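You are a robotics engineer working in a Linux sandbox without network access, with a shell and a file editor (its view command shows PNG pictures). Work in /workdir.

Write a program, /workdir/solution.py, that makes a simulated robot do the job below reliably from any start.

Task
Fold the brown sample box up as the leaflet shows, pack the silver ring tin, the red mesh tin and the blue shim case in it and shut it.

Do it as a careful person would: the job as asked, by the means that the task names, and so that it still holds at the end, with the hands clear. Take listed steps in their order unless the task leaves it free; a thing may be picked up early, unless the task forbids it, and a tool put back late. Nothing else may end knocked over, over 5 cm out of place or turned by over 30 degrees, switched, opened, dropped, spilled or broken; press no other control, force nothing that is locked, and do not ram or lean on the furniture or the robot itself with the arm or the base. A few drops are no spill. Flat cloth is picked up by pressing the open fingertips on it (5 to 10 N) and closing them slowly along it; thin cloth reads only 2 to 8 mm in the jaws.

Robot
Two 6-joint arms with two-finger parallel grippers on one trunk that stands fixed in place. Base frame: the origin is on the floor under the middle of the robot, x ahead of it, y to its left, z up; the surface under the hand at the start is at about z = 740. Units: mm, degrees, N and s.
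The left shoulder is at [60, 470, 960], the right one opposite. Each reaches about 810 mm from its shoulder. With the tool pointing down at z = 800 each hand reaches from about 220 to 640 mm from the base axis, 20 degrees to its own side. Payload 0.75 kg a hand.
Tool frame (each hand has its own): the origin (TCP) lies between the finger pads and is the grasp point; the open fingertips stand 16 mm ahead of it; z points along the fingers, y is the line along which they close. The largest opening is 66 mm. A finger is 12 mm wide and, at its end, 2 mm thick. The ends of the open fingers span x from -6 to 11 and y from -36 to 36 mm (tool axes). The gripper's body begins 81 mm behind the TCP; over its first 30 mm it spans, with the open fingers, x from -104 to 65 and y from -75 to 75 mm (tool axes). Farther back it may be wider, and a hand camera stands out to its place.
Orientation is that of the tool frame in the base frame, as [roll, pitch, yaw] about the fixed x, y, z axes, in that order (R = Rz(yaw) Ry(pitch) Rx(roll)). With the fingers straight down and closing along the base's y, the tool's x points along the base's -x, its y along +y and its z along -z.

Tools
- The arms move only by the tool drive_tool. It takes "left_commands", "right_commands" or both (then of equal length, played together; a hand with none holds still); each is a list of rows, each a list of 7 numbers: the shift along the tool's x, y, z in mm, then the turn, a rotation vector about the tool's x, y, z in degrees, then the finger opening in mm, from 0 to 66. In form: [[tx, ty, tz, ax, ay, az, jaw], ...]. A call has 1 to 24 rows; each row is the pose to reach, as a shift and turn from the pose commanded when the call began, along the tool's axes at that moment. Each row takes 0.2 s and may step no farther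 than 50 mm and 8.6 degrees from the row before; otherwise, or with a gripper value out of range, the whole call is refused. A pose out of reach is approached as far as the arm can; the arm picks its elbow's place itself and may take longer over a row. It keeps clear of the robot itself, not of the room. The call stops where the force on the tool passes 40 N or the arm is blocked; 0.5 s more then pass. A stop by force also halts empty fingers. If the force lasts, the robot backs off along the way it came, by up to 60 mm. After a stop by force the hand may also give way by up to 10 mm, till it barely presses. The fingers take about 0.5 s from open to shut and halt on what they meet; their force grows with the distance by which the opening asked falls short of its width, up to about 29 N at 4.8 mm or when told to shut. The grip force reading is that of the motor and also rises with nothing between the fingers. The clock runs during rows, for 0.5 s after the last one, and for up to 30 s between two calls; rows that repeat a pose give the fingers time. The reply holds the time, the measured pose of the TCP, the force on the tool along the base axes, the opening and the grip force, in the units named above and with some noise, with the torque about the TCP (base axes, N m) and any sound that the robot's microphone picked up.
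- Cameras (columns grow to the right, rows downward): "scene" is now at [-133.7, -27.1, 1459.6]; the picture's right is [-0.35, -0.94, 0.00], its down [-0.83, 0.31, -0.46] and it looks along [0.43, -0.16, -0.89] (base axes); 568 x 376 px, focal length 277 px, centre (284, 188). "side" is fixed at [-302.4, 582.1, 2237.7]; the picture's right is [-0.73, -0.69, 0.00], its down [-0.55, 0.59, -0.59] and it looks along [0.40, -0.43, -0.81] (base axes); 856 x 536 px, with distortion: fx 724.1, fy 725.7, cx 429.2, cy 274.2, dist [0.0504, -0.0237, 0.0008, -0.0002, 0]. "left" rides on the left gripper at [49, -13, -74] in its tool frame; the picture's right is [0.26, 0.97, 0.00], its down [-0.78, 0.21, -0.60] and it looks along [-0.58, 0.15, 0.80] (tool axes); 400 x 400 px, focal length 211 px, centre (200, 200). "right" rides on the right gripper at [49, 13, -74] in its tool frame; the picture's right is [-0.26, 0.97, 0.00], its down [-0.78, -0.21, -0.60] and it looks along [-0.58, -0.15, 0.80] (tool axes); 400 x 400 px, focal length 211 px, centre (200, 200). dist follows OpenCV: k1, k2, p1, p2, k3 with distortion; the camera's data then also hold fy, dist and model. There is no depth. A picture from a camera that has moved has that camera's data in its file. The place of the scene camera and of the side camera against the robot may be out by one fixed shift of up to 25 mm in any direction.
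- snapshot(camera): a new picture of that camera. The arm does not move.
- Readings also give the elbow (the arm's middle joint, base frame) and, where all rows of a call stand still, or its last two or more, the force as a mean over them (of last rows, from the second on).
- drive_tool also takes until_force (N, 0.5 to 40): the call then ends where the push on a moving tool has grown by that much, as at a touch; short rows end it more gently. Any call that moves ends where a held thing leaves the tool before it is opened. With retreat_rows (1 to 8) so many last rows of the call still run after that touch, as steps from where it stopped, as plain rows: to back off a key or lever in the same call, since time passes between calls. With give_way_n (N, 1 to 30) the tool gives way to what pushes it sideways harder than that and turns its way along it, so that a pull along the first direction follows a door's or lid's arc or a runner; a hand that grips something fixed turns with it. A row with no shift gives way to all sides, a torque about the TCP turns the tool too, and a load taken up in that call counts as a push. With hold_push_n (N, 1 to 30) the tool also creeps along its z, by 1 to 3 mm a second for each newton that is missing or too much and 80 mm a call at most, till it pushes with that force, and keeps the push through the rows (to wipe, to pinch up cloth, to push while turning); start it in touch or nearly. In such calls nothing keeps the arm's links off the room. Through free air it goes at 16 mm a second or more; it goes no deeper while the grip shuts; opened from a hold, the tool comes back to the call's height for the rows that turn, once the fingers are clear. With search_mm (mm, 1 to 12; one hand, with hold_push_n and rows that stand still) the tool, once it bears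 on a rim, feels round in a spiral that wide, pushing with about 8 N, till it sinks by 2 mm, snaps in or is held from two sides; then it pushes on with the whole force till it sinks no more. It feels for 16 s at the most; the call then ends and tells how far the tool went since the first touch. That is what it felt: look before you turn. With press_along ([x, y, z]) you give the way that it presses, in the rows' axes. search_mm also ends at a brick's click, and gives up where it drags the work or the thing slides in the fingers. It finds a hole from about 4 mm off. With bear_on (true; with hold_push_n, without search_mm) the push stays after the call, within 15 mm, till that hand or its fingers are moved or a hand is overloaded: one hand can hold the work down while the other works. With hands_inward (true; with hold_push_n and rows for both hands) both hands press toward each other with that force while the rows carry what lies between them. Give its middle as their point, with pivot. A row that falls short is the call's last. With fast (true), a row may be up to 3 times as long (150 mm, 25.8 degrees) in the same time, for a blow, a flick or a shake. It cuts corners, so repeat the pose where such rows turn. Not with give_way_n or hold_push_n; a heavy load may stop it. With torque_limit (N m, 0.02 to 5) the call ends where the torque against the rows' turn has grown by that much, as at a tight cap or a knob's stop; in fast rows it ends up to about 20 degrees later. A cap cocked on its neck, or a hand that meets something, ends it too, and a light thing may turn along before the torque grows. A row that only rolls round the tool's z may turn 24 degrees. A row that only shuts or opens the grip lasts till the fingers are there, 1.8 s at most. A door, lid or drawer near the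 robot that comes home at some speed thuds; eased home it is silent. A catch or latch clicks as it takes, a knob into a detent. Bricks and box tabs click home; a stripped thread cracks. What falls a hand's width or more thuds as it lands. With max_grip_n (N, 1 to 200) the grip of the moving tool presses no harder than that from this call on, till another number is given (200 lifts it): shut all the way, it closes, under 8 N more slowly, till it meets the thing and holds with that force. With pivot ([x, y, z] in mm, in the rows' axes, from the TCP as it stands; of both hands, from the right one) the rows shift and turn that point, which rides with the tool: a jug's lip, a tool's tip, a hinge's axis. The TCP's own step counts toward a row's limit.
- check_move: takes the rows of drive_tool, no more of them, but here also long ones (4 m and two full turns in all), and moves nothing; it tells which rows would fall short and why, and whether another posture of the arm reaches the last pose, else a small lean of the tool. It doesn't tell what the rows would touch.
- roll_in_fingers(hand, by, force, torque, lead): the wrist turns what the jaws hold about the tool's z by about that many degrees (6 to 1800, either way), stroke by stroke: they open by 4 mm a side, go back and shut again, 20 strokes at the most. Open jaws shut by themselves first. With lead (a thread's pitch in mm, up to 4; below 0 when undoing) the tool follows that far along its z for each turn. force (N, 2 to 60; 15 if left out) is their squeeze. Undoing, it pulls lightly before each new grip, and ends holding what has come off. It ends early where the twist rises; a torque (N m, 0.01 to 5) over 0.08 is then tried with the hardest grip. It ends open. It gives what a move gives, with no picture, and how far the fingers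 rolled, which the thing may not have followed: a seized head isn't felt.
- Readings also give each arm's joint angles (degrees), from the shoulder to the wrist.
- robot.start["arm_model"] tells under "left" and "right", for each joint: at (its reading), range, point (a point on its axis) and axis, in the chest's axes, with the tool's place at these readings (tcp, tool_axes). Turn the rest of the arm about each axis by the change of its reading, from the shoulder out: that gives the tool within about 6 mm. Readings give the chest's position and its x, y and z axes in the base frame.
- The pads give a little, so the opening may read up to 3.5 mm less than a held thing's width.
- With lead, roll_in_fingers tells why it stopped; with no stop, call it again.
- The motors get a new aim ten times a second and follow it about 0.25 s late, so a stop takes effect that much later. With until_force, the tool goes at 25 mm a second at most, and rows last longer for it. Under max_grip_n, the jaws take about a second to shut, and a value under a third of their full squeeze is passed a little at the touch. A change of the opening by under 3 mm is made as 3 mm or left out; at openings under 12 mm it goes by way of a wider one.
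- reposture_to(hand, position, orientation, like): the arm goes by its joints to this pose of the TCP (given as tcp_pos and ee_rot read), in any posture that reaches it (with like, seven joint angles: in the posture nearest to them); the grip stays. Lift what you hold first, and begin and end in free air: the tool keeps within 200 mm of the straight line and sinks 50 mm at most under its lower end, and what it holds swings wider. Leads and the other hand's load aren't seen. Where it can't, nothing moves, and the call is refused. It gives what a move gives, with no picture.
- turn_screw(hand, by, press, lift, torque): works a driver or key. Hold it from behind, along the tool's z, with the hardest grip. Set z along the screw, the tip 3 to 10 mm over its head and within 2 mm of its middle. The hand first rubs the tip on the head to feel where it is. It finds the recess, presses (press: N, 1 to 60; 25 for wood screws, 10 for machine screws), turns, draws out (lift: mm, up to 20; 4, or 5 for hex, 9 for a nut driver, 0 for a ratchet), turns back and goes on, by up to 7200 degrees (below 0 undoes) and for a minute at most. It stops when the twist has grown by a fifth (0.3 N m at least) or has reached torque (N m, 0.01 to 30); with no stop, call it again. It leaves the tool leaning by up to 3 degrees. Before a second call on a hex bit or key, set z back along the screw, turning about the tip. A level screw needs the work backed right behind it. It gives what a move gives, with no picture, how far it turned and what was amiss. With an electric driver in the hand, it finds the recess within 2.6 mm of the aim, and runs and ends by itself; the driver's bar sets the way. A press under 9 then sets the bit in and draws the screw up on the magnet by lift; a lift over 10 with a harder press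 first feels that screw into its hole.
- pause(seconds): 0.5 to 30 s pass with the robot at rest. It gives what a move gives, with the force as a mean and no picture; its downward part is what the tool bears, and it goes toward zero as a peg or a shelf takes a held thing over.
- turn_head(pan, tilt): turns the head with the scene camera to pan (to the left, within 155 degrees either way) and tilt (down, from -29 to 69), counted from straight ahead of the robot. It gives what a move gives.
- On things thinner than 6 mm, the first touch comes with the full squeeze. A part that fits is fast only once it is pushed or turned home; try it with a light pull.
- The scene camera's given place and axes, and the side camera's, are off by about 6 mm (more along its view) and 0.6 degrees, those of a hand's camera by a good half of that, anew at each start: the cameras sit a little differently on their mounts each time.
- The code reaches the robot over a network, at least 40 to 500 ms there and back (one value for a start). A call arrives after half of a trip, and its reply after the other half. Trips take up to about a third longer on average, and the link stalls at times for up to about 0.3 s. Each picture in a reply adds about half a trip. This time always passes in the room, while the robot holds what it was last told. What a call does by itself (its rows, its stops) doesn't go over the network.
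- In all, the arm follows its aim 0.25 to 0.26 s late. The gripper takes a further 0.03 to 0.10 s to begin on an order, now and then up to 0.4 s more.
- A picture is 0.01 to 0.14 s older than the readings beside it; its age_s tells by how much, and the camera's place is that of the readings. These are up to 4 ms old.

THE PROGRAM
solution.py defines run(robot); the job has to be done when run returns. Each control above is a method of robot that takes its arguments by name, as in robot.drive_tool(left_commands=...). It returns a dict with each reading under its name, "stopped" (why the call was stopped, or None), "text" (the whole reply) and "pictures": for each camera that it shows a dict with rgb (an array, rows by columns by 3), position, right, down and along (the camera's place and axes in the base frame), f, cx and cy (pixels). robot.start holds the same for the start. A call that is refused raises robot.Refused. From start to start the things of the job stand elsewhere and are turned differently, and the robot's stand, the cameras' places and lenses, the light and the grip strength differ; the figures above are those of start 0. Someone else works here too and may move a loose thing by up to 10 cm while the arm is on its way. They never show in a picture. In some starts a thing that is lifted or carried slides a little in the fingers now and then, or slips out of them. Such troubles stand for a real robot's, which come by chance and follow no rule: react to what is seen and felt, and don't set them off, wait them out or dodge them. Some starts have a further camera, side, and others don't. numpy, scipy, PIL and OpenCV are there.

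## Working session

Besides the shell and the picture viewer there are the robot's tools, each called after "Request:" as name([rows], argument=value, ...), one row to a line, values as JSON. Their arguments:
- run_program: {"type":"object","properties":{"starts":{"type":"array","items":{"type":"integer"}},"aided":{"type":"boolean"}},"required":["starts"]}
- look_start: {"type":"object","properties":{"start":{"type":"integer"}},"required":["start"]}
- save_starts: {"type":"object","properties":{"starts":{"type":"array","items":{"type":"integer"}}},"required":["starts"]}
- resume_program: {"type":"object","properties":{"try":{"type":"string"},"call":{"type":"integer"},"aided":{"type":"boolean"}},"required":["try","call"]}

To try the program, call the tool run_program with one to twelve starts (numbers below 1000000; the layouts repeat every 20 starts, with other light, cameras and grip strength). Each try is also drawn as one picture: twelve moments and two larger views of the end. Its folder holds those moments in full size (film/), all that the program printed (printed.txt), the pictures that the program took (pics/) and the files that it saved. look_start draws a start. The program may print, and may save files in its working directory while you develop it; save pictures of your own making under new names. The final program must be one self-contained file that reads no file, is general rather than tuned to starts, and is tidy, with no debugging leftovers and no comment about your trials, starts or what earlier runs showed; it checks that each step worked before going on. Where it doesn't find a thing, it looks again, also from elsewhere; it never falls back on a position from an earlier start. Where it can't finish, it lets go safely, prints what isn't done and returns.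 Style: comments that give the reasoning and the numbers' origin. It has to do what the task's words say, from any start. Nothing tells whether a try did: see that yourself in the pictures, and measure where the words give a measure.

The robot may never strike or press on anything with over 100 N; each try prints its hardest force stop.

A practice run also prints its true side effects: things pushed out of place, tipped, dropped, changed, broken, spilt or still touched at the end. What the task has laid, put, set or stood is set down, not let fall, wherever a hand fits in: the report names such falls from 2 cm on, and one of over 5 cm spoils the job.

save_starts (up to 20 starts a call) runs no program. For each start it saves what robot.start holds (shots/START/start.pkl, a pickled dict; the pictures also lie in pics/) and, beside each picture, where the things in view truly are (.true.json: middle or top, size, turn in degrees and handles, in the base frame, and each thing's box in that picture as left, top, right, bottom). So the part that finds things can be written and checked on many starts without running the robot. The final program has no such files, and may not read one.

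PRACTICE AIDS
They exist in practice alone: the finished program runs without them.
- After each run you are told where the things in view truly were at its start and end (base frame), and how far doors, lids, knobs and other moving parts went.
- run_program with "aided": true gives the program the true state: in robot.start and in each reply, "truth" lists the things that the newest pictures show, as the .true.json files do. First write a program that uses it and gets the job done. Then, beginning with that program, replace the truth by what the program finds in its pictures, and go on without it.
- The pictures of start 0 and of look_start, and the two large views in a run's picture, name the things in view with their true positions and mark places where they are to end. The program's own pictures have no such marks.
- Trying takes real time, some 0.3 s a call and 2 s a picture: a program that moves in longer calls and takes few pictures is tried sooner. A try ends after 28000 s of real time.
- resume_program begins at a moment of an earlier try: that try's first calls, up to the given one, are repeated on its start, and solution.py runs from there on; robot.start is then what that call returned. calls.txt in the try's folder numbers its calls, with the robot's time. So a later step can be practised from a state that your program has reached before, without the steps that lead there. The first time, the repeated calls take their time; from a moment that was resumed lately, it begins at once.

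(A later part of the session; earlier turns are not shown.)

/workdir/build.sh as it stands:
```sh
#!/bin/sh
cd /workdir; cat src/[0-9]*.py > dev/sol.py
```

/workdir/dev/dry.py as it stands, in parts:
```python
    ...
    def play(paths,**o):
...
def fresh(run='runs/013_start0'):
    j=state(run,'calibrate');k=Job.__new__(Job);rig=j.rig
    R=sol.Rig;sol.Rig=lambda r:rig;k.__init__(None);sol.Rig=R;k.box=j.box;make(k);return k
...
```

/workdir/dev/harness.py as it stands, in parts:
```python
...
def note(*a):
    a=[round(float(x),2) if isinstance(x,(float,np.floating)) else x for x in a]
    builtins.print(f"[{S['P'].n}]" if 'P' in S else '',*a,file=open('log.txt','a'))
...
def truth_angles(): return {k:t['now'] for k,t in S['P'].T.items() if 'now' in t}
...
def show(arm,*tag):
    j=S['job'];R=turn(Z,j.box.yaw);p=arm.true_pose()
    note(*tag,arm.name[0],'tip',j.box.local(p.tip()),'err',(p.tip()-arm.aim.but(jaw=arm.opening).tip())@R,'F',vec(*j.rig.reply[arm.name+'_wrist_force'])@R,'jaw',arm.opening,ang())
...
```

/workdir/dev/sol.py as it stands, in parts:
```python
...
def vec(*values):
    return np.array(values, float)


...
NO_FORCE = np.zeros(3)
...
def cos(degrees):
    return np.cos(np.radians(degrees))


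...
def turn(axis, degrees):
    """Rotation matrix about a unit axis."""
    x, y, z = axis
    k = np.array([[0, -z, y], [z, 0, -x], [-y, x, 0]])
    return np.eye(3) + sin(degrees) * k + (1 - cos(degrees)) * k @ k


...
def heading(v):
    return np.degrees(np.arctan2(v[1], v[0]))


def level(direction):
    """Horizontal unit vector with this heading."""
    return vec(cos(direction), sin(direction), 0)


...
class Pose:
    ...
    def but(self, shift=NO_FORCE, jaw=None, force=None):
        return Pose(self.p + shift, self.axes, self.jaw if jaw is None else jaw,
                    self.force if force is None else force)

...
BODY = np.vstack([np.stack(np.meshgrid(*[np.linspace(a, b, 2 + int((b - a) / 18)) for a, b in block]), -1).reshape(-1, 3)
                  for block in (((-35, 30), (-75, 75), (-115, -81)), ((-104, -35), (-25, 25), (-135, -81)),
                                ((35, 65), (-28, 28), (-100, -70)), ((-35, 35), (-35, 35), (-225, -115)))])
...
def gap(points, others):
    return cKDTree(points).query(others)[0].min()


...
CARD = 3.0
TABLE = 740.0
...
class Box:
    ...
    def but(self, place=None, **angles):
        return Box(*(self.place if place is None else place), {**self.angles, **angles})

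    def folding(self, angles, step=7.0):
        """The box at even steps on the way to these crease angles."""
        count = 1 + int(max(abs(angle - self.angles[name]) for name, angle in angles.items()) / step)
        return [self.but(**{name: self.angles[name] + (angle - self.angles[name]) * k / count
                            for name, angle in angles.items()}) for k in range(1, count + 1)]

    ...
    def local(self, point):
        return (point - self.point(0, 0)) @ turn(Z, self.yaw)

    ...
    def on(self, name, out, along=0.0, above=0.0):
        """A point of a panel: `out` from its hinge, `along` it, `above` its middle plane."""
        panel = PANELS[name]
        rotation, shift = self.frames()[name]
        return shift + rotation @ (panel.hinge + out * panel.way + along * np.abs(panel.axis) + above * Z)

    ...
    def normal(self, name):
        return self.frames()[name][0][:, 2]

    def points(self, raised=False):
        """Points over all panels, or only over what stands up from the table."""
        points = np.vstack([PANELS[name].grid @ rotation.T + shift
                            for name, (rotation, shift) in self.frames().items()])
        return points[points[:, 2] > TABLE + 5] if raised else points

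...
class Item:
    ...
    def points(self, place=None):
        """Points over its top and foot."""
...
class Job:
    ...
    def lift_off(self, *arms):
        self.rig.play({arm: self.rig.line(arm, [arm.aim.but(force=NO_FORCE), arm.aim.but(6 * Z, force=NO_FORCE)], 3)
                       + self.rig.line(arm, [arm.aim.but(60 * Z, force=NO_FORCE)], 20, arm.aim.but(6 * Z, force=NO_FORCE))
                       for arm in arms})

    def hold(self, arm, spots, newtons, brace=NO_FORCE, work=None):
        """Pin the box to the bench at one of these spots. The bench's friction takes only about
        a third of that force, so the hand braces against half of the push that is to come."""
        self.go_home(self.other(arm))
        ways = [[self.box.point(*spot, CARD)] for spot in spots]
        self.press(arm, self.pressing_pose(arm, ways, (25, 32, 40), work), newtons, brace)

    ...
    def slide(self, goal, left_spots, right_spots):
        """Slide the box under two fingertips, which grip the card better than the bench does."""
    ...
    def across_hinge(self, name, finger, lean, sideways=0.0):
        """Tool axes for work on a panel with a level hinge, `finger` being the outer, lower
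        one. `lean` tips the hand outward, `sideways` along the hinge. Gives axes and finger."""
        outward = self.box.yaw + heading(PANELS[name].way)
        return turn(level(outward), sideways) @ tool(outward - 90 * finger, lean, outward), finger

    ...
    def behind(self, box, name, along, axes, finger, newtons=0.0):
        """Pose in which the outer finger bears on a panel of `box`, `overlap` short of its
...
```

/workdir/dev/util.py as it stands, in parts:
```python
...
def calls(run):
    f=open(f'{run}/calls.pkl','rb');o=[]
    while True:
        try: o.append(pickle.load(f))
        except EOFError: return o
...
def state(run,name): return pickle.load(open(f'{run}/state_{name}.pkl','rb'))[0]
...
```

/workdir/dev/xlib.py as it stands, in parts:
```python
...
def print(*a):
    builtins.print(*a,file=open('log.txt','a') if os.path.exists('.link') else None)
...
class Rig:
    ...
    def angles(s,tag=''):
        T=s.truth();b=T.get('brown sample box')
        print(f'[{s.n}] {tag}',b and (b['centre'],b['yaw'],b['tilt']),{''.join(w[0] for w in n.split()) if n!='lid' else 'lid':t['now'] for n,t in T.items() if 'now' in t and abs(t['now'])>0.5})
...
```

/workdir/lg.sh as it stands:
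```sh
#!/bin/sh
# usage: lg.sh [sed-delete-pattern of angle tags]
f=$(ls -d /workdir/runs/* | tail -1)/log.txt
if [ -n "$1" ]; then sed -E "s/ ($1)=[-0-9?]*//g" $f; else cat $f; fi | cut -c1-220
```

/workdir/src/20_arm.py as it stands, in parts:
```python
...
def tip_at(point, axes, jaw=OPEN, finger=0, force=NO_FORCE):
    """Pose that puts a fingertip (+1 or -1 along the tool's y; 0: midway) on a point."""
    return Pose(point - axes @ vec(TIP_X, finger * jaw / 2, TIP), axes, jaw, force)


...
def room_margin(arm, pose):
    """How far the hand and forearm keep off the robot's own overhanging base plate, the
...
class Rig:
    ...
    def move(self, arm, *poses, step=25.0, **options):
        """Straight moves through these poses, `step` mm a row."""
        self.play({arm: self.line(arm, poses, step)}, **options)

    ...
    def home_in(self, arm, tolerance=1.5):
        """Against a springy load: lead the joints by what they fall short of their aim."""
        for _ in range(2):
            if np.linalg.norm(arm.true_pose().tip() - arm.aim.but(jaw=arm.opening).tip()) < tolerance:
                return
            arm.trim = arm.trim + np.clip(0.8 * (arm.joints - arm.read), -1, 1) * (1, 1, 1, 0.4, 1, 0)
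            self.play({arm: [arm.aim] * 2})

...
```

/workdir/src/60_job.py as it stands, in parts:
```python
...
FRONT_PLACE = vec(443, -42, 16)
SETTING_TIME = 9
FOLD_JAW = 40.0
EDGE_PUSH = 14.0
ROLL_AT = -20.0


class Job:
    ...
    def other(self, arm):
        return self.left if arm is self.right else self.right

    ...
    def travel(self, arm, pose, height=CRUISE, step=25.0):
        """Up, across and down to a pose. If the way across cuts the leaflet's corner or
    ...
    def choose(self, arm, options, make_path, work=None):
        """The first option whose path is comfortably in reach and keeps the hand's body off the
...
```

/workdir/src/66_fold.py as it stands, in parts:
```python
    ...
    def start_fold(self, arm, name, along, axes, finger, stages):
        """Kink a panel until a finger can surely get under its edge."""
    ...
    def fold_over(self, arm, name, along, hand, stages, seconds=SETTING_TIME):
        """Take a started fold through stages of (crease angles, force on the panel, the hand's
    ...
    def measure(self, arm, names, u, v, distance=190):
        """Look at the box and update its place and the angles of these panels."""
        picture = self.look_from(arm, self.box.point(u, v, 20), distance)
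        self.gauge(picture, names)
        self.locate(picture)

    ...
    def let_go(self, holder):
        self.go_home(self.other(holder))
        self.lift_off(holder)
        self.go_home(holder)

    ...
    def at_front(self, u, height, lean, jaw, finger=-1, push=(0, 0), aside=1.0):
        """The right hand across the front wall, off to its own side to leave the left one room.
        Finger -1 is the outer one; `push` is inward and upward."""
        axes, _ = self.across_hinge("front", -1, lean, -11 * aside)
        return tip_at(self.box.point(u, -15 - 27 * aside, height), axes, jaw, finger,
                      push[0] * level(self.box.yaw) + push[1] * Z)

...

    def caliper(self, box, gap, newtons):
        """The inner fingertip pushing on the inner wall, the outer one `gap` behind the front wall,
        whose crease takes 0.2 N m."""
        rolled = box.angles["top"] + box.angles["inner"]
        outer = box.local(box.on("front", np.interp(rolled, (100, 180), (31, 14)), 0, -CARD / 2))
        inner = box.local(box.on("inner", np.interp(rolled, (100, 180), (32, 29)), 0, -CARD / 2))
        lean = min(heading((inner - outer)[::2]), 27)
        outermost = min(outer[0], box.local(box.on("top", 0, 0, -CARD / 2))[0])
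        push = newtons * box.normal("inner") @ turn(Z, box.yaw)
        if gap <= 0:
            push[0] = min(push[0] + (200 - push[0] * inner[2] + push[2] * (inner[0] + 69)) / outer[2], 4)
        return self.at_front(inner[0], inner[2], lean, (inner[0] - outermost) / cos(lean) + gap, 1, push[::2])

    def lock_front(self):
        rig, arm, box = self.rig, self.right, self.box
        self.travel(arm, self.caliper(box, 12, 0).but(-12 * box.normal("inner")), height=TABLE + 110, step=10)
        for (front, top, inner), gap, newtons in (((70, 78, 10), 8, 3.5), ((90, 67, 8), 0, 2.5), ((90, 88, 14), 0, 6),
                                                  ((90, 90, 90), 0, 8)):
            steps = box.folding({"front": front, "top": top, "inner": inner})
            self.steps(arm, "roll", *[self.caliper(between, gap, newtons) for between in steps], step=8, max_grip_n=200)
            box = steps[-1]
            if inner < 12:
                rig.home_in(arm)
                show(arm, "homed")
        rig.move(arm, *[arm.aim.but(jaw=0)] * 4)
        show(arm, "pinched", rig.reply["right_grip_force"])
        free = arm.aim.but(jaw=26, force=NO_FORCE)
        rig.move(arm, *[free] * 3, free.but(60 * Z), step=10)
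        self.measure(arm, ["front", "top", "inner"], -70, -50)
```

```bash
cd /workdir && ./lg.sh 'lbe|rbe' | tail -40
```

```text
[324] open r tip [-67.3 -42.    5.1] err [-1.1 -0.  -2.9] F [ 7.9  3.4 -4.4] jaw 24.5 T[444, -41, 741] 16 t0 front=90 inner=103 lfe=90? ls=88 rfe=90? rs=88 top=76
[325] up r tip [-68.4 -42.4  59.5] err [-2.1 -0.4 -3.5] F [-1.1 -1.3 -4.2] jaw 24.5 T[444, -41, 741] 16 t0 front=90 inner=102 lfe=90? ls=88 rfe=90? rs=88 top=76
[327] up r tip [-68.4 -42.4  59.5] err [-2.1 -0.4 -3.5] F [-1.1 -1.3 -4.2] jaw 24.5 T[444, -41, 741] 16 t0 front=90 inner=102 lfe=90? ls=88 rfe=90? rs=88 top=77
[329] 0 r tip [-63.2 -39.9  48.2] err [-0.2  2.1  1.2] F [-0.4  0.4  4.7] jaw 0.0 T[444, -41, 741] 16 t0 front=89 inner=99 lfe=90? ls=89 rfe=90? rs=89 top=80
[330]   !! drive_tool ['heard: click, click']
[330] 5 r tip [-63.4 -40.   48. ] err [-0.4  2.   1. ] F [-0.1  1.1  8. ] jaw 0.0 T[444, -41, 741] 16 t0 front=89 inner=98 lfe=90? ls=89 rfe=90? rs=89 top=80
[331] 10 r tip [-63.3 -40.   47.9] err [-0.3  2.   0.9] F [-2.5 -0.8 12.8] jaw 0.0 T[444, -41, 741] 16 t0 front=89 inner=98 lfe=90? ls=89 rfe=90? rs=89 top=81
[332] 15 r tip [-63.2 -40.2  47.7] err [-0.2  1.8  0.7] F [ 3.4  2.6 18.6] jaw 0.0 T[444, -41, 741] 16 t0 front=89 inner=97 lfe=90? ls=89 rfe=90? rs=89 top=82
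[333] 20 r tip [-63.3 -40.2  47.5] err [-0.3  1.8  0.5] F [ 2.   1.7 20.6] jaw 0.0 T[444, -41, 741] 16 t0 front=89 inner=94 lfe=90? ls=89 rfe=90? rs=89 top=85
[334] 25 r tip [-63.3 -40.3  47.3] err [-0.3  1.7  0.3] F [ 0.2  1.6 23.9] jaw 0.0 T[444, -41, 741] 16 t0 front=89 inner=92 lfe=90? ls=89 rfe=90? rs=89 top=87
[335] 30 r tip [-63.2 -40.3  47. ] err [-0.2  1.7 -0. ] F [ 3.2  2.2 29.3] jaw 0.0 T[444, -41, 741] 16 t0 front=89 inner=89 lfe=90? ls=89 rfe=90? rs=89 top=90
[336] off r tip [-64.8 -41.6  66.3] err [-1.8  0.4 -3.7] F [ 0.1  0.3 -5. ] jaw 65.9 T[444, -42, 741] 16 t0 front=89 inner=88 lfe=90? ls=89 rfe=90? rs=89 top=91
[338] off r tip [-64.8 -41.6  66.3] err [-1.8  0.4 -3.7] F [ 0.1  0.3 -5. ] jaw 65.9 T[444, -42, 741] 16 t0 front=89 inner=88 lfe=90? ls=89 rfe=90? rs=89 top=91
[338] === saved exp call 338 t 947.5 T[444, -42, 741] 16 t0 front=89 inner=88 lfe=90? ls=89 rfe=90? rs=89 top=91
```

```bash
cd /workdir
cat dev/dry.py; cat dev/t11.py | head -40
```

```text
"""dry run with ideal kinematics: reach and clearances"""
from util import *
import harness
sol.save=lambda n:None;sol.note=lambda *a:print(*a) if a[0]=="choose" else None;sol.show=lambda *a:None;sol.ang=lambda:''
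LOG={}
def where():
    f=sys._getframe(2);n=[]
    while f:
        if f.f_code.co_filename.endswith('sol.py') and f.f_code.co_name not in('move','play','<dictcomp>'): n.append(f.f_code.co_name+(':'+f.f_locals['name'] if isinstance(f.f_locals.get('name'),str) and f.f_code.co_name not in('measure',) else ''))
        f=f.f_back
    return '>'.join(n[::-1][1:][:3])
def fore(a):
    L=a.forward(a.inverse(a.aim.p,a.aim.axes))[2];f=np.linspace(L[2][0],L[3][0],14)
    return np.vstack([f+30*d for d in(X,-X,Y,-Y,Z,-Z)])
def make(j):
    rig=j.rig
    def play(paths,**o):
        w=where();ob=cKDTree(j.obstacles())
        for k in range(max(map(len,paths.values()))):
            for arm,p in paths.items():
                new=p[min(k,len(p)-1)];a,b=arm.commanded;arm.aim=new;c,d=arm.commanded=arm.command_for(new)
                if np.linalg.norm(c-a)>50 or np.linalg.norm(to_rotvec(b.T@d))>8.6: print('STEP',w,np.linalg.norm(c-a),np.linalg.norm(to_rotvec(b.T@d)))
                arm.read=arm.joints;arm.opening=new.jaw
            H=[np.vstack([hand_points(a.aim),fore(a)]) for a in rig.arms];hh=gap(*H)
            for arm in paths:
                body=arm.aim.p+BODY@arm.aim.axes.T
                room=max([m for m in(-20,-10,0,10,20,30) if clear_of_room(arm,arm.aim,m)]+[-99])
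                v=vec(arm.spare(arm.aim),hh,ob.query(body)[0].min(),body[:,2].min()-TABLE,room);key=w+' '+arm.name[0]
                LOG[key]=np.minimum(LOG.get(key,v),v)
    rig.play=play;rig.pause=lambda s:None;rig.picture=lambda a:None;j.locate=lambda p:True
def report(all=False):
    print('spare, hand-hand, body-things, body-table, room')
    for k,v in LOG.items():
        if all or v[0]<3 or v[1]<30 or v[2]<18 or v[3]<25 or v[4]<10: print(k.ljust(70),v.round())
    LOG.clear()
def fresh(run='runs/013_start0'):
    j=state(run,'calibrate');k=Job.__new__(Job);rig=j.rig
    R=sol.Rig;sol.Rig=lambda r:rig;k.__init__(None);sol.Rig=R;k.box=j.box;make(k);return k
def verbose(): sol.debug=lambda o,m,path,f:print('   ',o,round(m),np.min([f(p) for p in path[::-3]+path[:1]],0).round())
def verbose():
    def dbg(o,m,path,f):
        arm=sys._getframe(1).f_locals['arm'];q=np.array([arm.reading_for(p) for p in path])
        print('   ',o,round(m),np.min([f(p) for p in path[::-3]+path[:1]],0).round(),q.min(0)[1:].round(),q.max(0)[1:].round())
    sol.debug=dbg
def verbose(fn=None):
    def dbg(o,m,path,f):
        if not path or (fn and sys._getframe(2).f_code.co_name!=fn): return
        arm=sys._getframe(1).f_locals['arm'];q=np.array([arm.reading_for(p) for p in path])
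        if m>0: print('   ',str(o).replace('np.float64','').replace('array',''),round(m),np.min([f(p) for p in path[::-3]+path[:1]],0).round(),q.min(0)[1:].round(),q.max(0)[1:].round())
    sol.debug=dbg
from dry import *
j=fresh();k=state('runs/029_start0','to_front_station');j.box=k.box
for a,b in zip(j.items,k.items): a.place=b.place
def af(u,h,lean,jaw,along,side):
    axes,_=j.across_hinge('front',-1,lean,side);return tip_at(j.box.point(u,along,h),axes,jaw,-1)
L=j.left;things=cKDTree(j.obstacles())
cands=[]
for spot in ((20,35),(20,45),(20,55),(30,35),(30,45)):
  p=j.box.point(*spot,CARD)
  for lean,tw,yaw in product((15,20,25,30,35),(30,50,70,90,110),range(-180,180,30)):
    axes=tool(j.box.yaw+yaw,lean,j.box.yaw+tw);pose=tip_at(p+2*sin(lean)*Z,axes,0)
    if min(L.spare(pose),L.spare(pose.but(60*Z)))<5: continue
    f=finger_points(pose);body=pose.p+BODY@pose.axes.T
    if things.query(f[f[:,2]>p[2]+9])[0].min()>5.5 and things.query(body)[0].min()>14: cands.append((spot,lean,tw,yaw,L.bulk(pose)))
print(len(cands))
for along,side,li in ((-32,-15,-28),(-45,-15,-28),(-45,-15,-22)):
    W=[af(*p,along,side) for p in ((-112,5,li,0),(-100,35,li,0),(-72,30,45,66),(-72,15,0,20),(-72,70,0,20))]
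    T=[cKDTree(j.right.bulk(w)) for w in W]
    r=sorted([(min(d:=[t.query(c[4])[0].min() for t in T]),c[:4],np.round(d)) for c in cands],key=lambda r:-r[0])
    print(along,side,li)
    for x in r[:6]: print('   ',x[1:])
```

```bash
cd /workdir && cat > dev/t12.py <<'E'
from dry import *
j=fresh();k=state('runs/039_start0','exp');j.box=k.box.but(front=90,top=90,inner=90)
for a,b in zip(j.items,k.items): a.place=b.place
print(j.box.angles)
def path(name,along,finger,lean,side):
    axes,_=j.across_hinge(name,finger,lean,side);b=j.box
    return [tip_at(b.on(name,35+16,along),axes,40,finger)]+[j.behind(b.but(**{name:a}),name,along,axes,finger) for a in (30,60,90,130,170)]
for place in ((305,-30,10),(300,-40,5),(295,-60,15),(305,-90,25),(312,-110,35),(320,-130,45)):
    j.box.place=vec(*place);print(place,'minx',j.box.points()[:,0].min().round(),'items',[gap(j.box.points(),i.points()).round() for i in j.items])
    for arm,name,alongs in ((j.left,'left wing',(0,)),(j.right,'right wing',(0,)),(j.left,'flap',(0,40))):
        out=[]
        for along,lean,finger in product(alongs,(45,35,25,15,5),(1,-1)):
            for side in (0,10,-10,20,-20,30,-30,40,-40):
                P=path(name,along,finger,lean,side)
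                sp=min(map(arm.spare,P));rm=min(room_margin(arm,p) for p in P);low=min((p.p+BODY@p.axes.T)[:,2].min() for p in P)-TABLE
                if sp>4 and rm>3 and low>12: out.append((along,lean,finger,side,round(sp),round(rm),round(low)));break
        print('  ',name,out[:7])
E
python3 dev/t12.py
```

```text
{'base': 0.0, 'front': 90, 'top': 90, 'inner': 90, 'back': 0.0, 'lid': 0.0, 'flap': 0.0, 'left side': 85.6, 'left front ear': 88.3, 'left back ear': 84.3, 'left wing': 0.0, 'right side': 85.4, 'right front ear': 83.3, 'right back ear': 84.3, 'right wing': 0.0}
(305, -30, 10) minx 221.0 items [np.float64(67.0), np.float64(211.0), np.float64(42.0)]
   left wing [(0, 45, 1, 0, 20, 165, 31), (0, 45, -1, -10, 15, 144, 24), (0, 35, 1, 0, 20, 161, 49), (0, 35, -1, 30, 4, 141, 28), (0, 25, 1, 0, 17, 158, 66), (0, 25, -1, 0, 8, 167, 66), (0, 15, 1, 0, 12, 155, 81)]
   right wing [(0, 35, 1, 20, 14, 8, 33), (0, 35, -1, 0, 10, 10, 49), (0, 25, -1, 0, 8, 35, 66), (0, 15, 1, 0, 5, 54, 81), (0, 15, -1, 0, 4, 55, 81), (0, 5, 1, 10, 9, 86, 78), (0, 5, -1, 10, 8, 80, 75)]
   flap []
(300, -40, 5) minx 223.0 items [np.float64(75.0), np.float64(205.0), np.float64(57.0)]
   left wing [(0, 45, 1, 0, 16, 157, 31), (0, 45, -1, -10, 14, 158, 24), (0, 35, 1, 0, 15, 156, 49), (0, 25, 1, 0, 13, 154, 66), (0, 25, -1, 0, 7, 167, 66), (0, 15, 1, 0, 7, 153, 81), (0, 15, -1, 0, 8, 158, 81)]
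   right wing [(0, 35, 1, 30, 10, 7, 14), (0, 35, -1, 30, 10, 7, 28), (0, 25, -1, 0, 15, 25, 66), (0, 15, 1, 0, 6, 45, 81), (0, 15, -1, 0, 11, 46, 81), (0, 5, 1, 0, 8, 68, 86), (0, 5, -1, 0, 6, 62, 86)]
   flap []
(295, -60, 15) minx 204.0 items [np.float64(94.0), np.float64(178.0), np.float64(47.0)]
   left wing [(0, 45, 1, 0, 18, 147, 31), (0, 45, -1, -10, 9, 112, 24), (0, 35, 1, 0, 17, 161, 49), (0, 35, -1, 30, 4, 170, 28), (0, 25, 1, 0, 19, 164, 66), (0, 25, -1, 0, 16, 138, 66), (0, 15, 1, 0, 14, 166, 81)]
   right wing [(0, 25, 1, 30, 7, 24, 22), (0, 25, -1, 0, 10, 30, 66), (0, 15, -1, 0, 8, 46, 81), (0, 5, 1, 0, 5, 74, 86), (0, 5, -1, 10, 12, 82, 75)]
   flap [(40, 5, 1, -30, 4, 116, 44), (40, 5, -1, -30, 5, 119, 31)]
(305, -90, 25) minx 203.0 items [np.float64(119.0), np.float64(138.0), np.float64(42.0)]
   left wing [(0, 45, 1, 0, 8, 122, 31), (0, 45, -1, 0, 8, 92, 31), (0, 35, 1, 0, 7, 138, 49), (0, 35, -1, -30, 10, 57, 14), (0, 25, 1, 0, 15, 149, 66), (0, 25, -1, 0, 14, 110, 66), (0, 15, 1, 0, 15, 155, 81)]
   right wing [(0, 25, 1, 20, 7, 18, 45), (0, 25, -1, 0, 4, 28, 66), (0, 15, -1, 10, 12, 47, 71), (0, 5, 1, 30, 5, 67, 31), (0, 5, -1, 10, 10, 70, 75)]
   flap [(0, 5, 1, -40, 7, 126, 27), (0, 5, -1, -30, 4, 124, 31), (40, 15, 1, -30, 7, 119, 41), (40, 15, -1, -30, 7, 123, 28), (40, 5, 1, -20, 6, 129, 60), (40, 5, -1, -20, 8, 134, 55)]
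(312, -110, 35) minx 202.0 items [np.float64(108.0), np.float64(114.0), np.float64(32.0)]
   left wing [(0, 45, 1, 10, 9, 100, 24), (0, 45, -1, 10, 8, 71, 26), (0, 35, 1, 10, 8, 122, 42), (0, 35, -1, -20, 9, 38, 33), (0, 25, 1, 0, 8, 114, 66), (0, 25, -1, 0, 8, 79, 66), (0, 15, 1, 0, 19, 134, 81)]
   right wing [(0, 35, 1, 10, 4, 8, 42), (0, 35, -1, 20, 9, 3, 37), (0, 25, 1, 20, 14, 28, 45), (0, 25, -1, 10, 6, 33, 61), (0, 15, 1, 30, 13, 40, 28), (0, 15, -1, 10, 9, 56, 71), (0, 5, -1, 10, 8, 75, 75)]
   flap [(0, 25, 1, -40, 7, 122, 19), (0, 15, 1, -30, 9, 129, 41), (0, 15, -1, -30, 9, 135, 28), (0, 5, 1, -20, 6, 135, 60), (0, 5, -1, -20, 5, 141, 55), (40, 35, 1, -30, 5, 117, 28), (40, 35, -1, -30, 5, 123, 14)]
(320, -130, 45) minx 206.0 items [np.float64(95.0), np.float64(98.0), np.float64(20.0)]
   left wing [(0, 45, 1, -10, 9, 27, 26), (0, 45, -1, -10, 9, 10, 24), (0, 35, 1, 20, 9, 91, 33), (0, 35, -1, -10, 8, 21, 42), (0, 25, 1, 0, 6, 81, 66), (0, 25, -1, 0, 7, 51, 66), (0, 15, 1, 0, 21, 95, 81)]
   right wing [(0, 25, 1, 20, 8, 29, 45), (0, 25, -1, 20, 7, 33, 51), (0, 15, 1, 20, 9, 49, 52), (0, 15, -1, 20, 11, 53, 57), (0, 5, -1, 10, 4, 76, 75)]
   flap [(0, 35, 1, -30, 9, 127, 28), (0, 35, -1, -20, 5, 130, 33), (0, 25, 1, -20, 9, 127, 51), (0, 25, -1, -20, 10, 145, 45), (0, 15, 1, -20, 12, 144, 57), (0, 15, -1, -20, 7, 160, 52), (0, 5, 1, -10, 6, 142, 75)]
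```

```bash
cd /workdir
python3 - <<'E'
s=open('src/66_fold.py').read()
i=s.index("    def caliper(self")
s=s[:i]+'''    def caliper(self, box, gap, newtons):
        """The inner fingertip pushing on the inner wall, the outer one `gap` behind the front wall,
        whose crease takes 0.2 N m."""
        rolled = box.angles["top"] + box.angles["inner"]
        outer = box.local(box.on("front", np.interp(rolled, (100, 180), (31, 14)), 0, -CARD / 2))
        inner = box.local(box.on("inner", 32, 0, -CARD / 2))
        lean = min(heading((inner - outer)[::2]), 27)
        outermost = min(outer[0], box.local(box.on("top", 0, 0, -CARD / 2))[0])
        push = newtons * box.normal("inner") @ turn(Z, box.yaw)
        if gap <= 0:
            push[0] = min(push[0] + (200 - push[0] * inner[2] + push[2] * (inner[0] + 69)) / outer[2], 4)
        return self.at_front(inner[0], inner[2], lean, (inner[0] - outermost) / cos(lean) + gap, 1, push[::2])

    def lock_front(self):
        rig, arm, box = self.rig, self.right, self.box
        self.travel(arm, self.caliper(box, 12, 0).but(-12 * box.normal("inner")), height=TABLE + 110, step=10)
        for (front, top, inner), gap, newtons in (((70, 78, 10), 8, 3.5), ((90, 67, 8), 0, 2.5), ((90, 88, 14), 0, 6),
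                                                  ((90, 94, 42), 0, 8)):
            steps = box.folding({"front": front, "top": top, "inner": inner})
            rig.move(arm, *[self.caliper(between, gap, newtons) for between in steps], step=8, max_grip_n=200)
            show(arm, "roll")
            box = steps[-1]
            if inner < 12:
                rig.home_in(arm)
        low = self.at_front(-58.5, 7, 0, 26, 0, (0, -7))
        rig.move(arm, low, low, low, step=3)
        show(arm, "low")
        rig.move(arm, *[self.at_front(-65.5, 7, 0, 0, 0, (0, -5))] * 6, step=2)
        show(arm, "pinched", rig.reply["right_grip_force"])
        free = self.at_front(-65.5, 9, 0, 24, 0)
        rig.move(arm, *[free] * 3, free.but(50 * Z), step=10)
        show(arm, "free")
        top = self.at_front(-63.5, 47, 0, 0, 0)
        rig.move(arm, *[top.but(10 * Z)] * 3, top, *[top.but(force=-30 * Z)] * 3, step=4)
        show(arm, "pressed")
        self.lift_off(arm)
        self.measure(arm, ["front", "top", "inner"], -70, -50)
'''
open('src/66_fold.py','w').write(s)
open('src/68_lid.py','w').write('''
    # ---- the lid

    def to_lid_station(self):
        for arm in self.rig.arms:
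            if arm.aim.p[2] < TABLE + 40:
                self.let_go(arm)
        self.slide(LID_PLACE, ((10, 45), (-10, 45)), ((0, -45), (20, -45)))

    def fold_wing(self, arm):
        name, s, holder = f"{arm.name} wing", arm.side, self.other(arm)
        (lean, finger, sideways), work = self.choose(
            arm, product((45, 35, 28), (s, -s), (0, 10, 20)), lambda lean, finger, sideways: [
                self.behind(self.box.but(**{name: a}), name, 0, *self.across_hinge(name, finger, lean, sideways))
                for a in (0, 60, 110, 160)])
        note(name, lean, finger, sideways)
        hand = partial(self.across_hinge, name, finger, sideways=sideways)
        self.hold(holder, [(185, -25 * s), (175, -35 * s)], 24, 6 * level(self.box.yaw + 90 * s), work)
        self.measure(arm, [name], 185, 100 * s)
        self.start_fold(arm, name, 0, *hand(lean), [({name: 50}, 5.5)])
        self.fold_over(arm, name, 0, hand, [({}, 0, lean), ({name: 157}, 9, lean)])
        self.measure(arm, [name], 185, 90 * s)
        self.let_go(holder)

    def wings(self):
        for arm in (self.right, self.left):
            self.fold_wing(arm)
''')
s=open('src/60_job.py').read()
s=s.replace("SETTING_TIME = 9","LID_PLACE = vec(305, -30, 10)\nSETTING_TIME = 9").replace("ROLL_AT = -20.0\n","")
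open('src/60_job.py','w').write(s)
E
./build.sh; cat > solution.py <<'E'
import sys; sys.path.insert(0,'/workdir/dev')
from harness import *
def run(robot): play(robot,['lock_front','to_lid_station','fold_wing(j.right)','fold_wing(j.left)'],'/workdir/runs/034_start0/state_raise_front.pkl')
E
```

```text
(no output)
```

Request:
resume_program(try="runs/034_start0", call=291, aided=true)

```text
start 0: the program ran to its end; ended at 1126 s after 84 calls; force stops 0; side effects: sample box lid is still touched; picture: runs/040_start0/film.png
truly, at the start (base frame, mm): brown sample box middle [336.0, -141.0, 741.0], turned -76.0 degrees; silver ring tin middle [269.0, 116.0, 749.0], turned -93.0 degrees; brown sample box inside top [338.0, -141.0, 743.0], turned -76.0 degrees; red mesh tin middle [301.0, -361.0, 749.0], turned -104.0 degrees; blue shim case middle [430.0, 79.0, 749.0], turned -66.0 degrees; brown sample box left back ear middle [398.0, -10.0, 741.0], turned to 0.0 degrees (shut 90.0, open 0.0); brown sample box left side middle [310.0, -31.0, 741.0], turned to 0.0 degrees (shut 90.0, open 0.0); brown sample box left lid wing middle [486.0, 1.0, 741.0], turned to 0.0 degrees (shut 90.0, open 0.0); brown sample box left front ear middle [220.0, -53.0, 741.0], turned to -0.0 degrees (shut 90.0, open 0.0); brown sample box back wall middle [425.0, -120.0, 741.0], turned to -0.0 degrees (shut 90.0, open 0.0); brown sample box right side middle [363.0, -251.0, 741.0], turned to 0.0 degrees (shut 90.0, open 0.0); brown sample box right back ear middle [450.0, -230.0, 741.0], turned to 0.0 degrees (shut 90.0, open 0.0); brown sample box lid middle [508.0, -100.0, 741.0], turned to -0.0 degrees (shut 90.0, open 0.0); brown sample box right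 front ear middle [272.0, -273.0, 741.0], turned to -0.0 degrees (shut 90.0, open 0.0); brown sample box front wall middle [248.0, -162.0, 741.0], turned to -0.0 degrees (shut 90.0, open 0.0); brown sample box wall top middle [224.0, -168.0, 741.0], turned to -0.0 degrees (shut 90.0, open 0.0)
truly, at the end (base frame, mm): brown sample box middle [302.0, -33.0, 742.0], turned -78.0 degrees; silver ring tin middle [255.0, 152.0, 749.0], turned -48.0 degrees; brown sample box inside top [304.0, -33.0, 743.0], turned -78.0 degrees; red mesh tin middle [301.0, -361.0, 749.0], turned -104.0 degrees; blue shim case middle [345.0, 144.0, 749.0], turned -91.0 degrees; brown sample box lid middle [474.0, 4.0, 741.0], turned to 0.0 degrees (shut 90.0, open 0.0); brown sample box right lid wing middle [499.0, -96.0, 742.0], turned to 0.1 degrees (shut 90.0, open 0.0); brown sample box left lid wing middle [455.0, 106.0, 742.0], turned to 0.1 degrees (shut 90.0, open 0.0); brown sample box lid flap middle [553.0, 22.0, 741.0], turned to 0.1 degrees (shut 90.0, open 0.0); brown sample box back wall middle [391.0, -14.0, 741.0], turned to -0.0 degrees (shut 90.0, open 0.0); brown sample box left back ear middle [354.0, 49.0, 765.0], turned to 84.1 degrees (shut 90.0, open 0.0); brown sample box right back ear middle [383.0, -86.0, 764.0], turned to 84.0 degrees (shut 90.0, open 0.0); brown sample box left side middle [282.0, 58.0, 763.0], turned to 85.6 degrees (shut 90.0, open 0.0); brown sample box right side middle [322.0, -124.0, 763.0], turned to 86.2 degrees (shut 90.0, open 0.0); brown sample box left front ear middle [223.0, 17.0, 765.0], turned to 87.5 degrees (shut 90.0, open 0.0); brown sample box inner wall middle [231.0, -49.0, 786.0], turned to 62.3 degrees (shut 90.0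, open 0.0)
truly, parts that move: brown sample box left back ear turns from 90 (shut) to 0 (open) degrees: 0 at the start, 0 to 84.2 on the way, 84.1 at the end; brown sample box left side turns from 90 (shut) to 0 (open) degrees: 0 at the start, 0 to 90.4 on the way, 85.6 at the end; brown sample box left lid wing turns from 90 (shut) to 0 (open) degrees: 0 at the start, 0 to 0.1 on the way, 0.1 at the end; brown sample box left front ear turns from 90 (shut) to 0 (open) degrees: -0 at the start, -0 to 97.1 on the way, 87.5 at the end; brown sample box back wall turns from 90 (shut) to 0 (open) degrees: -0 at the start, -0 to -0 on the way, -0 at the end; brown sample box right side turns from 90 (shut) to 0 (open) degrees: 0 at the start, 0 to 91.5 on the way, 86.2 at the end; brown sample box right back ear turns from 90 (shut) to 0 (open) degrees: 0 at the start, 0 to 84.1 on the way, 84 at the end; brown sample box lid turns from 90 (shut) to 0 (open) degrees: -0 at the start, -0 to -0 on the way, 0 at the end
```

```bash
cd /workdir && ./lg.sh 'lbe|rbe|lfe|rfe' | tail -60
```

```text
[294] roll r tip [-70.6 -41.4  48.2] err [-0.3 -1.4  0. ] F [-5.1 -3.3  6.1] jaw 48.2 T[443, -41, 741] 16 t0 front=70 inner=8 ls=86 rs=83 top=82
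[295] roll r tip [-51.6 -41.2  48.1] err [-0.2 -1.   0.8] F [-12.   -5.    5.2] jaw 44.0 T[443, -41, 741] 16 t0 front=91 inner=7 ls=86 rs=84 top=68
[296] roll r tip [-54.2 -42.9  33. ] err [-3.6 -1.6 -2.8] F [-6.5 -4.1  5.9] jaw 41.0 T[443, -41, 741] 16 t0 front=89 inner=12 ls=90 rs=91 top=97
[297] roll r tip [-56.6 -43.3  25.1] err [-1.8 -1.1  1.6] F [-11.8  -5.5   9.2] jaw 32.2 T[443, -41, 741] 16 t0 front=90 inner=36 ls=90 rs=92 top=98
[298]   !! drive_tool ['stopped in row 6 (right hand): the held thing left the tool; the commanded pose is now the measured one']
[300] low r tip [-59.5 -42.5   9.3] err [-1.  -0.5  2.3] F [-6.8 -5.3 15.8] jaw 23.9 T[444, -42, 741] 16 t0 front=89 inner=61 ls=90 rs=90 top=96
[301] pinched 25.9 r tip [-67.1 -42.3   8.8] err [-1.6 -0.3  1.8] F [0.7 0.1 4.7] jaw 8.3 T[444, -41, 741] 16 t0 front=90 inner=109 ls=88 rs=88 top=71
[302] free r tip [-65.9 -42.4  55.8] err [-0.4 -0.4 -3.2] F [ 0.7 -0.9 -5.2] jaw 24.4 T[443, -42, 741] 16 t0 front=90 inner=108 ls=88 rs=88 top=70
[303] pressed r tip [-63.  -40.9  47.3] err [0.5 1.1 0.3] F [ 8.7  5.  33.3] jaw 0.0 T[443, -42, 741] 16 t0 front=90 inner=108 ls=88 rs=88 top=70
[307] locate [-1.  -1.3  0.1] [447.5 -41.1  16.6] 0.98 190 T[443, -42, 741] 16 t0 front=90 inner=107 ls=88 rs=88 top=70
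[307] === saved lock_front call 307 t 921.9 T[443, -42, 741] 16 t0 front=90 inner=107 ls=88 rs=88 top=70
[317] slid l tip [-122.2   95.9    5.4] err [-3.8  1.   1.6] F [ 5.9 -5.3  4.2] jaw 0.0 T[316, -30, 741] 14 t0 front=89 inner=105 ls=88 rs=88 top=70
[317] slid r tip [-136.2    5.2    8.4] err [ 2.4 -1.4  4.5] F [9.2 1.6 5.5] jaw 0.0 T[316, -30, 741] 14 t0 front=89 inner=105 ls=88 rs=88 top=70
[323] locate [13.5  0.4  4.1] [318.5 -29.6  14.1] 0.99 165 T[314, -30, 742] 14 t0 front=89 inner=105 ls=88 rs=88 top=70
[324] choose pressing_pose 0.58 [25, 50, 20]
[330] slid l tip [-5.9 48.1  5.3] err [-5.9  1.   1.5] F [ 4.6 -5.6  4.9] jaw 0.0 T[301, -32, 741] 12 t0 front=89 inner=105 ls=88 rs=88 top=70
[330] slid r tip [-18.  -43.4   6.1] err [-1.6 -1.4  2.2] F [9.1 1.7 3.5] jaw 0.0 T[301, -32, 741] 12 t0 front=89 inner=105 ls=88 rs=88 top=70
[335] locate [ 1.  -2.6  2.9] [306.  -32.6  12.9] 0.99 168 T[302, -33, 742] 12 t0 front=89 inner=105 ls=88 rs=88 top=70
[335] === saved to_lid_station call 335 t 1020.3 T[302, -33, 742] 12 t0 front=89 inner=105 ls=88 rs=88 top=70
[335] right wing 35 -1 0
[341] locate [ 2.8  0.7 -0.2] [308.8 -31.9  12.7] 0.98 88 T[302, -33, 742] 12 t0 front=89? inner=62 ls=86 rs=86 top=70?
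[345] bench r tip [ 186.2 -109.    11.8] err [1.2 0.3 1.2] F [-6.3 -1.2  4.4] jaw 39.8 T[302, -33, 742] 12 t0 front=89? inner=62 ls=86 rs=86 top=70?
[346] kinked r tip [151.4 -41.9  29.8] err [-33.6  51.   -8.7] F [ 3.8  1.8 -4.6] jaw 39.8 T[302, -33, 742] 12 t0 front=52 inner=62 ls=86 rs=86 top=70?
[348] let go r tip [ 182.7 -119.7   33.3] err [-2.3 -0.4 -5.1] F [13.6  3.9 -6. ] jaw 39.8 T[302, -33, 742] 12 t0 front=52? inner=62 ls=86 rs=86 top=70?
[351] bench r tip [ 184.5 -109.    11.7] err [-0.5  0.3  1.1] F [-12.6  -3.5   4.8] jaw 39.8 T[302, -33, 742] 12 t0 front=52? inner=62 ls=86 rs=86 top=70?
[352] kinked r tip [150.  -42.5  27.8] err [-35.   50.4 -10.5] F [-1.5 -0.4 -2.9] jaw 39.8 T[302, -33, 742] 12 t0 front=52 inner=62 ls=86 rs=86 top=70?
[354] let go r tip [ 182.8 -120.6   33.8] err [-2.2 -1.2 -4.5] F [13.1  3.8 -4.3] jaw 39.8 T[302, -33, 742] 12 t0 front=52? inner=62 ls=86 rs=86 top=70?
[357] bench r tip [ 184.2 -109.4   11.7] err [-0.8 -0.1  1.1] F [-11.6  -4.5   4.5] jaw 39.8 T[302, -33, 742] 12 t0 front=52? inner=62 ls=86 rs=86 top=70?
[358] kinked r tip [152.2 -43.7  30.3] err [-32.8  49.3  -8. ] F [-3.  -1.6 -3. ] jaw 39.8 T[302, -33, 742] 12 t0 front=52 inner=62 ls=86 rs=86 top=70?
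[360] let go r tip [ 184.  -121.2   33.8] err [-1.  -1.9 -4.5] F [13.6  3.2 -4.1] jaw 39.8 T[302, -33, 742] 12 t0 front=52? inner=62 ls=86 rs=86 top=70?
[365] bench r tip [ 184.6 -110.1   11.8] err [-0.4 -0.7  1.1] F [-10.8  -3.4   4.4] jaw 39.8 T[302, -33, 742] 12 t0 front=52? inner=62 ls=86 rs=86 top=70?
[366] kinked r tip [151.9 -43.4  27.6] err [-33.1  49.5 -10.9] F [-1.7 -0.8 -3.8] jaw 39.8 T[302, -33, 742] 12 t0 front=52 inner=62 ls=86 rs=86 top=70?
[368] let go r tip [ 183.3 -121.5   32.9] err [-1.7 -2.2 -5.5] F [13.6  3.5 -4.1] jaw 39.8 T[302, -33, 742] 12 t0 front=52? inner=62 ls=86 rs=86 top=70?
[371] bench r tip [ 184.1 -108.8   11.8] err [-0.9  0.5  1.2] F [-11.5  -2.7   4.6] jaw 39.8 T[302, -33, 742] 12 t0 front=52? inner=62 ls=86 rs=86 top=70?
[372] kinked r tip [151.4 -42.8  28.2] err [-33.6  50.1 -10.2] F [-2.6 -1.4 -4.5] jaw 39.8 T[302, -33, 742] 12 t0 front=52 inner=62 ls=86 rs=86 top=70?
[374] let go r tip [ 184.6 -120.4   33.4] err [-0.4 -1.1 -5. ] F [13.9  3.3 -5.3] jaw 39.8 T[302, -33, 742] 12 t0 front=52? inner=62 ls=86 rs=86 top=70?
[375] Traceback (most recent call last):
  File "/workdir/dev/harness.py", line 63, in play
    else: eval('j.'+st+('' if '(' in st else '()'),{**vars(sol),'j':j});save(''.join(c for c in st if c.isalnum() or c=='_'))
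          ~~~~^^^^^^^^^^^^^^^^^^^^^^^^^^^^^^^^^^^^^^^^^^^^^^^^^^^^^^^^^
  File "<string>", line 1, in <module>
  File "/workdir/dev/sol.py", line 1519, in fold_wing
    self.start_fold(arm, name, 0, *hand(lean), [({name: 50}, 5.5)])
    ~~~~~~~~~~~~~~~^^^^^^^^^^^^^^^^^^^^^^^^^^^^^^^^^^^^^^^^^^^^^^^^
  File "/workdir/dev/sol.py", line 1284, in start_fold
    raise Trouble(f"the {name} did not come up")
sol.Trouble: the right wing did not come up

[375] T[302, -33, 742] 12 t0 front=52? inner=62 ls=86 rs=86 top=70?
```

```bash
cd /workdir && cat > solution.py <<'E'
import sys; sys.path.insert(0,'/workdir/dev')
from harness import *
def exp(j):
    rig,arm=j.rig,j.right
    for f in (10,15,20,25,30):
        p=j.at_front(-65.5,7,0,0,0,(0,-f))
        rig.move(arm,p,p,step=3)
        t=truth_angles();show(arm,f,rig.reply['right_grip_force'],[t[k] for k in('front','top','inner')])
    free = j.at_front(-65.5, 9, 0, 24, 0)
    rig.move(arm, arm.aim.but(force=NO_FORCE),*[free] * 3, free.but(50 * Z), step=10)
    t=truth_angles();show(arm,'free',[t[k] for k in('front','top','inner')])
    top = j.at_front(-63.5, 47, 0, 0, 0)
    rig.move(arm, *[top.but(10 * Z)] * 3, top, *[top.but(force=-30 * Z)] * 3, step=4)
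    t=truth_angles();show(arm,'pressed',[t[k] for k in('front','top','inner')])
    j.lift_off(arm)
    j.measure(arm, ["front", "top", "inner"], -70, -50)
def run(robot): play(robot,[exp],'/workdir/runs/034_start0/state_raise_front.pkl',('040_start0',301))
E
```

```text
(no output)
```

Request:
resume_program(try="runs/040_start0", call=301, aided=true)

```text
start 0: the program ran to its end; ended at 931 s after 11 calls; force stops 0; side effects: sample box is still touched; picture: runs/041_start0/film.png
truly, at the start (base frame, mm): brown sample box middle [336.0, -141.0, 741.0], turned -76.0 degrees; silver ring tin middle [269.0, 116.0, 749.0], turned -93.0 degrees; brown sample box inside top [338.0, -141.0, 743.0], turned -76.0 degrees; red mesh tin middle [301.0, -361.0, 749.0], turned -104.0 degrees; blue shim case middle [430.0, 79.0, 749.0], turned -66.0 degrees; brown sample box left back ear middle [398.0, -10.0, 741.0], turned to 0.0 degrees (shut 90.0, open 0.0); brown sample box left side middle [310.0, -31.0, 741.0], turned to 0.0 degrees (shut 90.0, open 0.0); brown sample box left lid wing middle [486.0, 1.0, 741.0], turned to 0.0 degrees (shut 90.0, open 0.0); brown sample box left front ear middle [220.0, -53.0, 741.0], turned to -0.0 degrees (shut 90.0, open 0.0); brown sample box back wall middle [425.0, -120.0, 741.0], turned to -0.0 degrees (shut 90.0, open 0.0); brown sample box right side middle [363.0, -251.0, 741.0], turned to 0.0 degrees (shut 90.0, open 0.0); brown sample box right back ear middle [450.0, -230.0, 741.0], turned to 0.0 degrees (shut 90.0, open 0.0); brown sample box lid middle [508.0, -100.0, 741.0], turned to -0.0 degrees (shut 90.0, open 0.0); brown sample box right front ear middle [272.0, -273.0,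 741.0], turned to -0.0 degrees (shut 90.0, open 0.0); brown sample box front wall middle [248.0, -162.0, 741.0], turned to -0.0 degrees (shut 90.0, open 0.0); brown sample box wall top middle [224.0, -168.0, 741.0], turned to -0.0 degrees (shut 90.0, open 0.0)
truly, at the end (base frame, mm): brown sample box middle [443.0, -42.0, 741.0], turned -74.0 degrees; silver ring tin middle [255.0, 152.0, 749.0], turned -48.0 degrees; brown sample box inside top [445.0, -42.0, 743.0], turned -74.0 degrees; red mesh tin middle [301.0, -361.0, 749.0], turned -104.0 degrees; blue shim case middle [345.0, 144.0, 749.0], turned -91.0 degrees; brown sample box left back ear middle [490.0, 42.0, 763.0], turned to 84.2 degrees (shut 90.0, open 0.0); brown sample box left side middle [418.0, 46.0, 763.0], turned to 89.1 degrees (shut 90.0, open 0.0); brown sample box back wall middle [530.0, -17.0, 742.0], turned to 0.0 degrees (shut 90.0, open 0.0); brown sample box left front ear middle [362.0, 2.0, 763.0], turned to 89.5 degrees (shut 90.0, open 0.0); brown sample box wall top middle [379.0, -60.0, 785.0], turned to 90.6 degrees (shut 90.0, open 0.0); brown sample box inner wall middle [383.0, -59.0, 763.0], turned to 88.5 degrees (shut 90.0, open 0.0); brown sample box front wall middle [376.0, -61.0, 763.0], turned to 89.3 degrees (shut 90.0, open 0.0); brown sample box right back ear middle [527.0, -88.0, 763.0], turned to 84.1 degrees (shut 90.0, open 0.0); brown sample box right side middle [468.0, -130.0, 763.0], turned to 89.1 degrees (shut 90.0, open 0.0); brown sample box lid middle [612.0, 7.0, 742.0], turned to -0.0 degrees (shut 90.0, open 0.0); brown sample box left lid wing middle [587.0, 106.0, 742.0], turned to 0.0 degrees (shut 90.0, open 0.0)
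truly, parts that move: brown sample box left back ear turns from 90 (shut) to 0 (open) degrees: 0 at the start, 0 to 84.2 on the way, 84.2 at the end; brown sample box left side turns from 90 (shut) to 0 (open) degrees: 0 at the start, 0 to 90.4 on the way, 89.1 at the end; brown sample box left lid wing turns from 90 (shut) to 0 (open) degrees: 0 at the start, 0 to 0 on the way, 0 at the end; brown sample box left front ear turns from 90 (shut) to 0 (open) degrees: -0 at the start, -0 to 97.1 on the way, 89.5 at the end; brown sample box back wall turns from 90 (shut) to 0 (open) degrees: -0 at the start, -0 to -0 on the way, 0 at the end; brown sample box right side turns from 90 (shut) to 0 (open) degrees: 0 at the start, 0 to 91.5 on the way, 89.1 at the end; brown sample box right back ear turns from 90 (shut) to 0 (open) degrees: 0 at the start, 0 to 84.1 on the way, 84.1 at the end; brown sample box lid turns from 90 (shut) to 0 (open) degrees: -0 at the start, -0 to -0 on the way, -0 at the end
```

```bash
cd /workdir && ./lg.sh 'lbe|rbe|lfe|rfe' | tail -60
```

```text
[302] 10 25.6 [89.9, 71.2, 109.0] r tip [-67.3 -42.5   8.9] err [-1.8 -0.5  1.9] F [5.4 3.  9.2] jaw 8.3 T[444, -41, 741] 16 t0 front=90 inner=109 ls=88 rs=88 top=71
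[303] 15 25.8 [89.9, 71.4, 108.8] r tip [-67.3 -42.5   8.9] err [-1.8 -0.5  1.9] F [ 1.6 -0.3 12.5] jaw 8.3 T[444, -41, 741] 16 t0 front=90 inner=109 ls=88 rs=88 top=71
[304] 20 26.2 [89.9, 72.1, 108.2] r tip [-67.3 -42.6   8.8] err [-1.8 -0.6  1.8] F [ 3.   0.7 14.3] jaw 8.3 T[443, -41, 741] 16 t0 front=90 inner=108 ls=88 rs=88 top=72
[305] 25 26.3 [89.8, 72.9, 107.4] r tip [-67.4 -42.7   8.8] err [-1.9 -0.7  1.8] F [ 3.8  1.4 18.7] jaw 8.3 T[443, -42, 741] 16 t0 front=90 inner=107 ls=88 rs=88 top=73
[306] 30 25.7 [89.8, 74.7, 105.7] r tip [-67.4 -42.7   8.5] err [-1.9 -0.7  1.5] F [-2.9 -0.8 22.7] jaw 8.3 T[443, -42, 741] 16 t0 front=90 inner=106 ls=88 rs=88 top=75
[307] free [89.5, 77.2, 101.6] r tip [-65.5 -41.9  55.4] err [ 0.   0.1 -3.6] F [ 0.  -1.  -4.1] jaw 24.4 T[443, -42, 741] 16 t0 front=90 inner=102 ls=88 rs=88 top=77
[308]   !! drive_tool ['heard: click, click']
[308] pressed [89.3, 89.9, 89.1] r tip [-63.3 -41.9  45.3] err [ 0.2  0.1 -1.7] F [ 3.1  2.1 26.7] jaw 0.0 T[443, -42, 741] 16 t0 front=89 inner=89 ls=89 rs=89 top=90
[312] locate [-1.  -1.3  0.1] [447.5 -41.1  16.5] 0.96 189 T[443, -42, 741] 16 t0 front=89 inner=88 ls=89 rs=89 top=91
[312] === saved exp call 312 t 930.7 T[443, -42, 741] 16 t0 front=89 inner=88 ls=89 rs=89 top=91
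```

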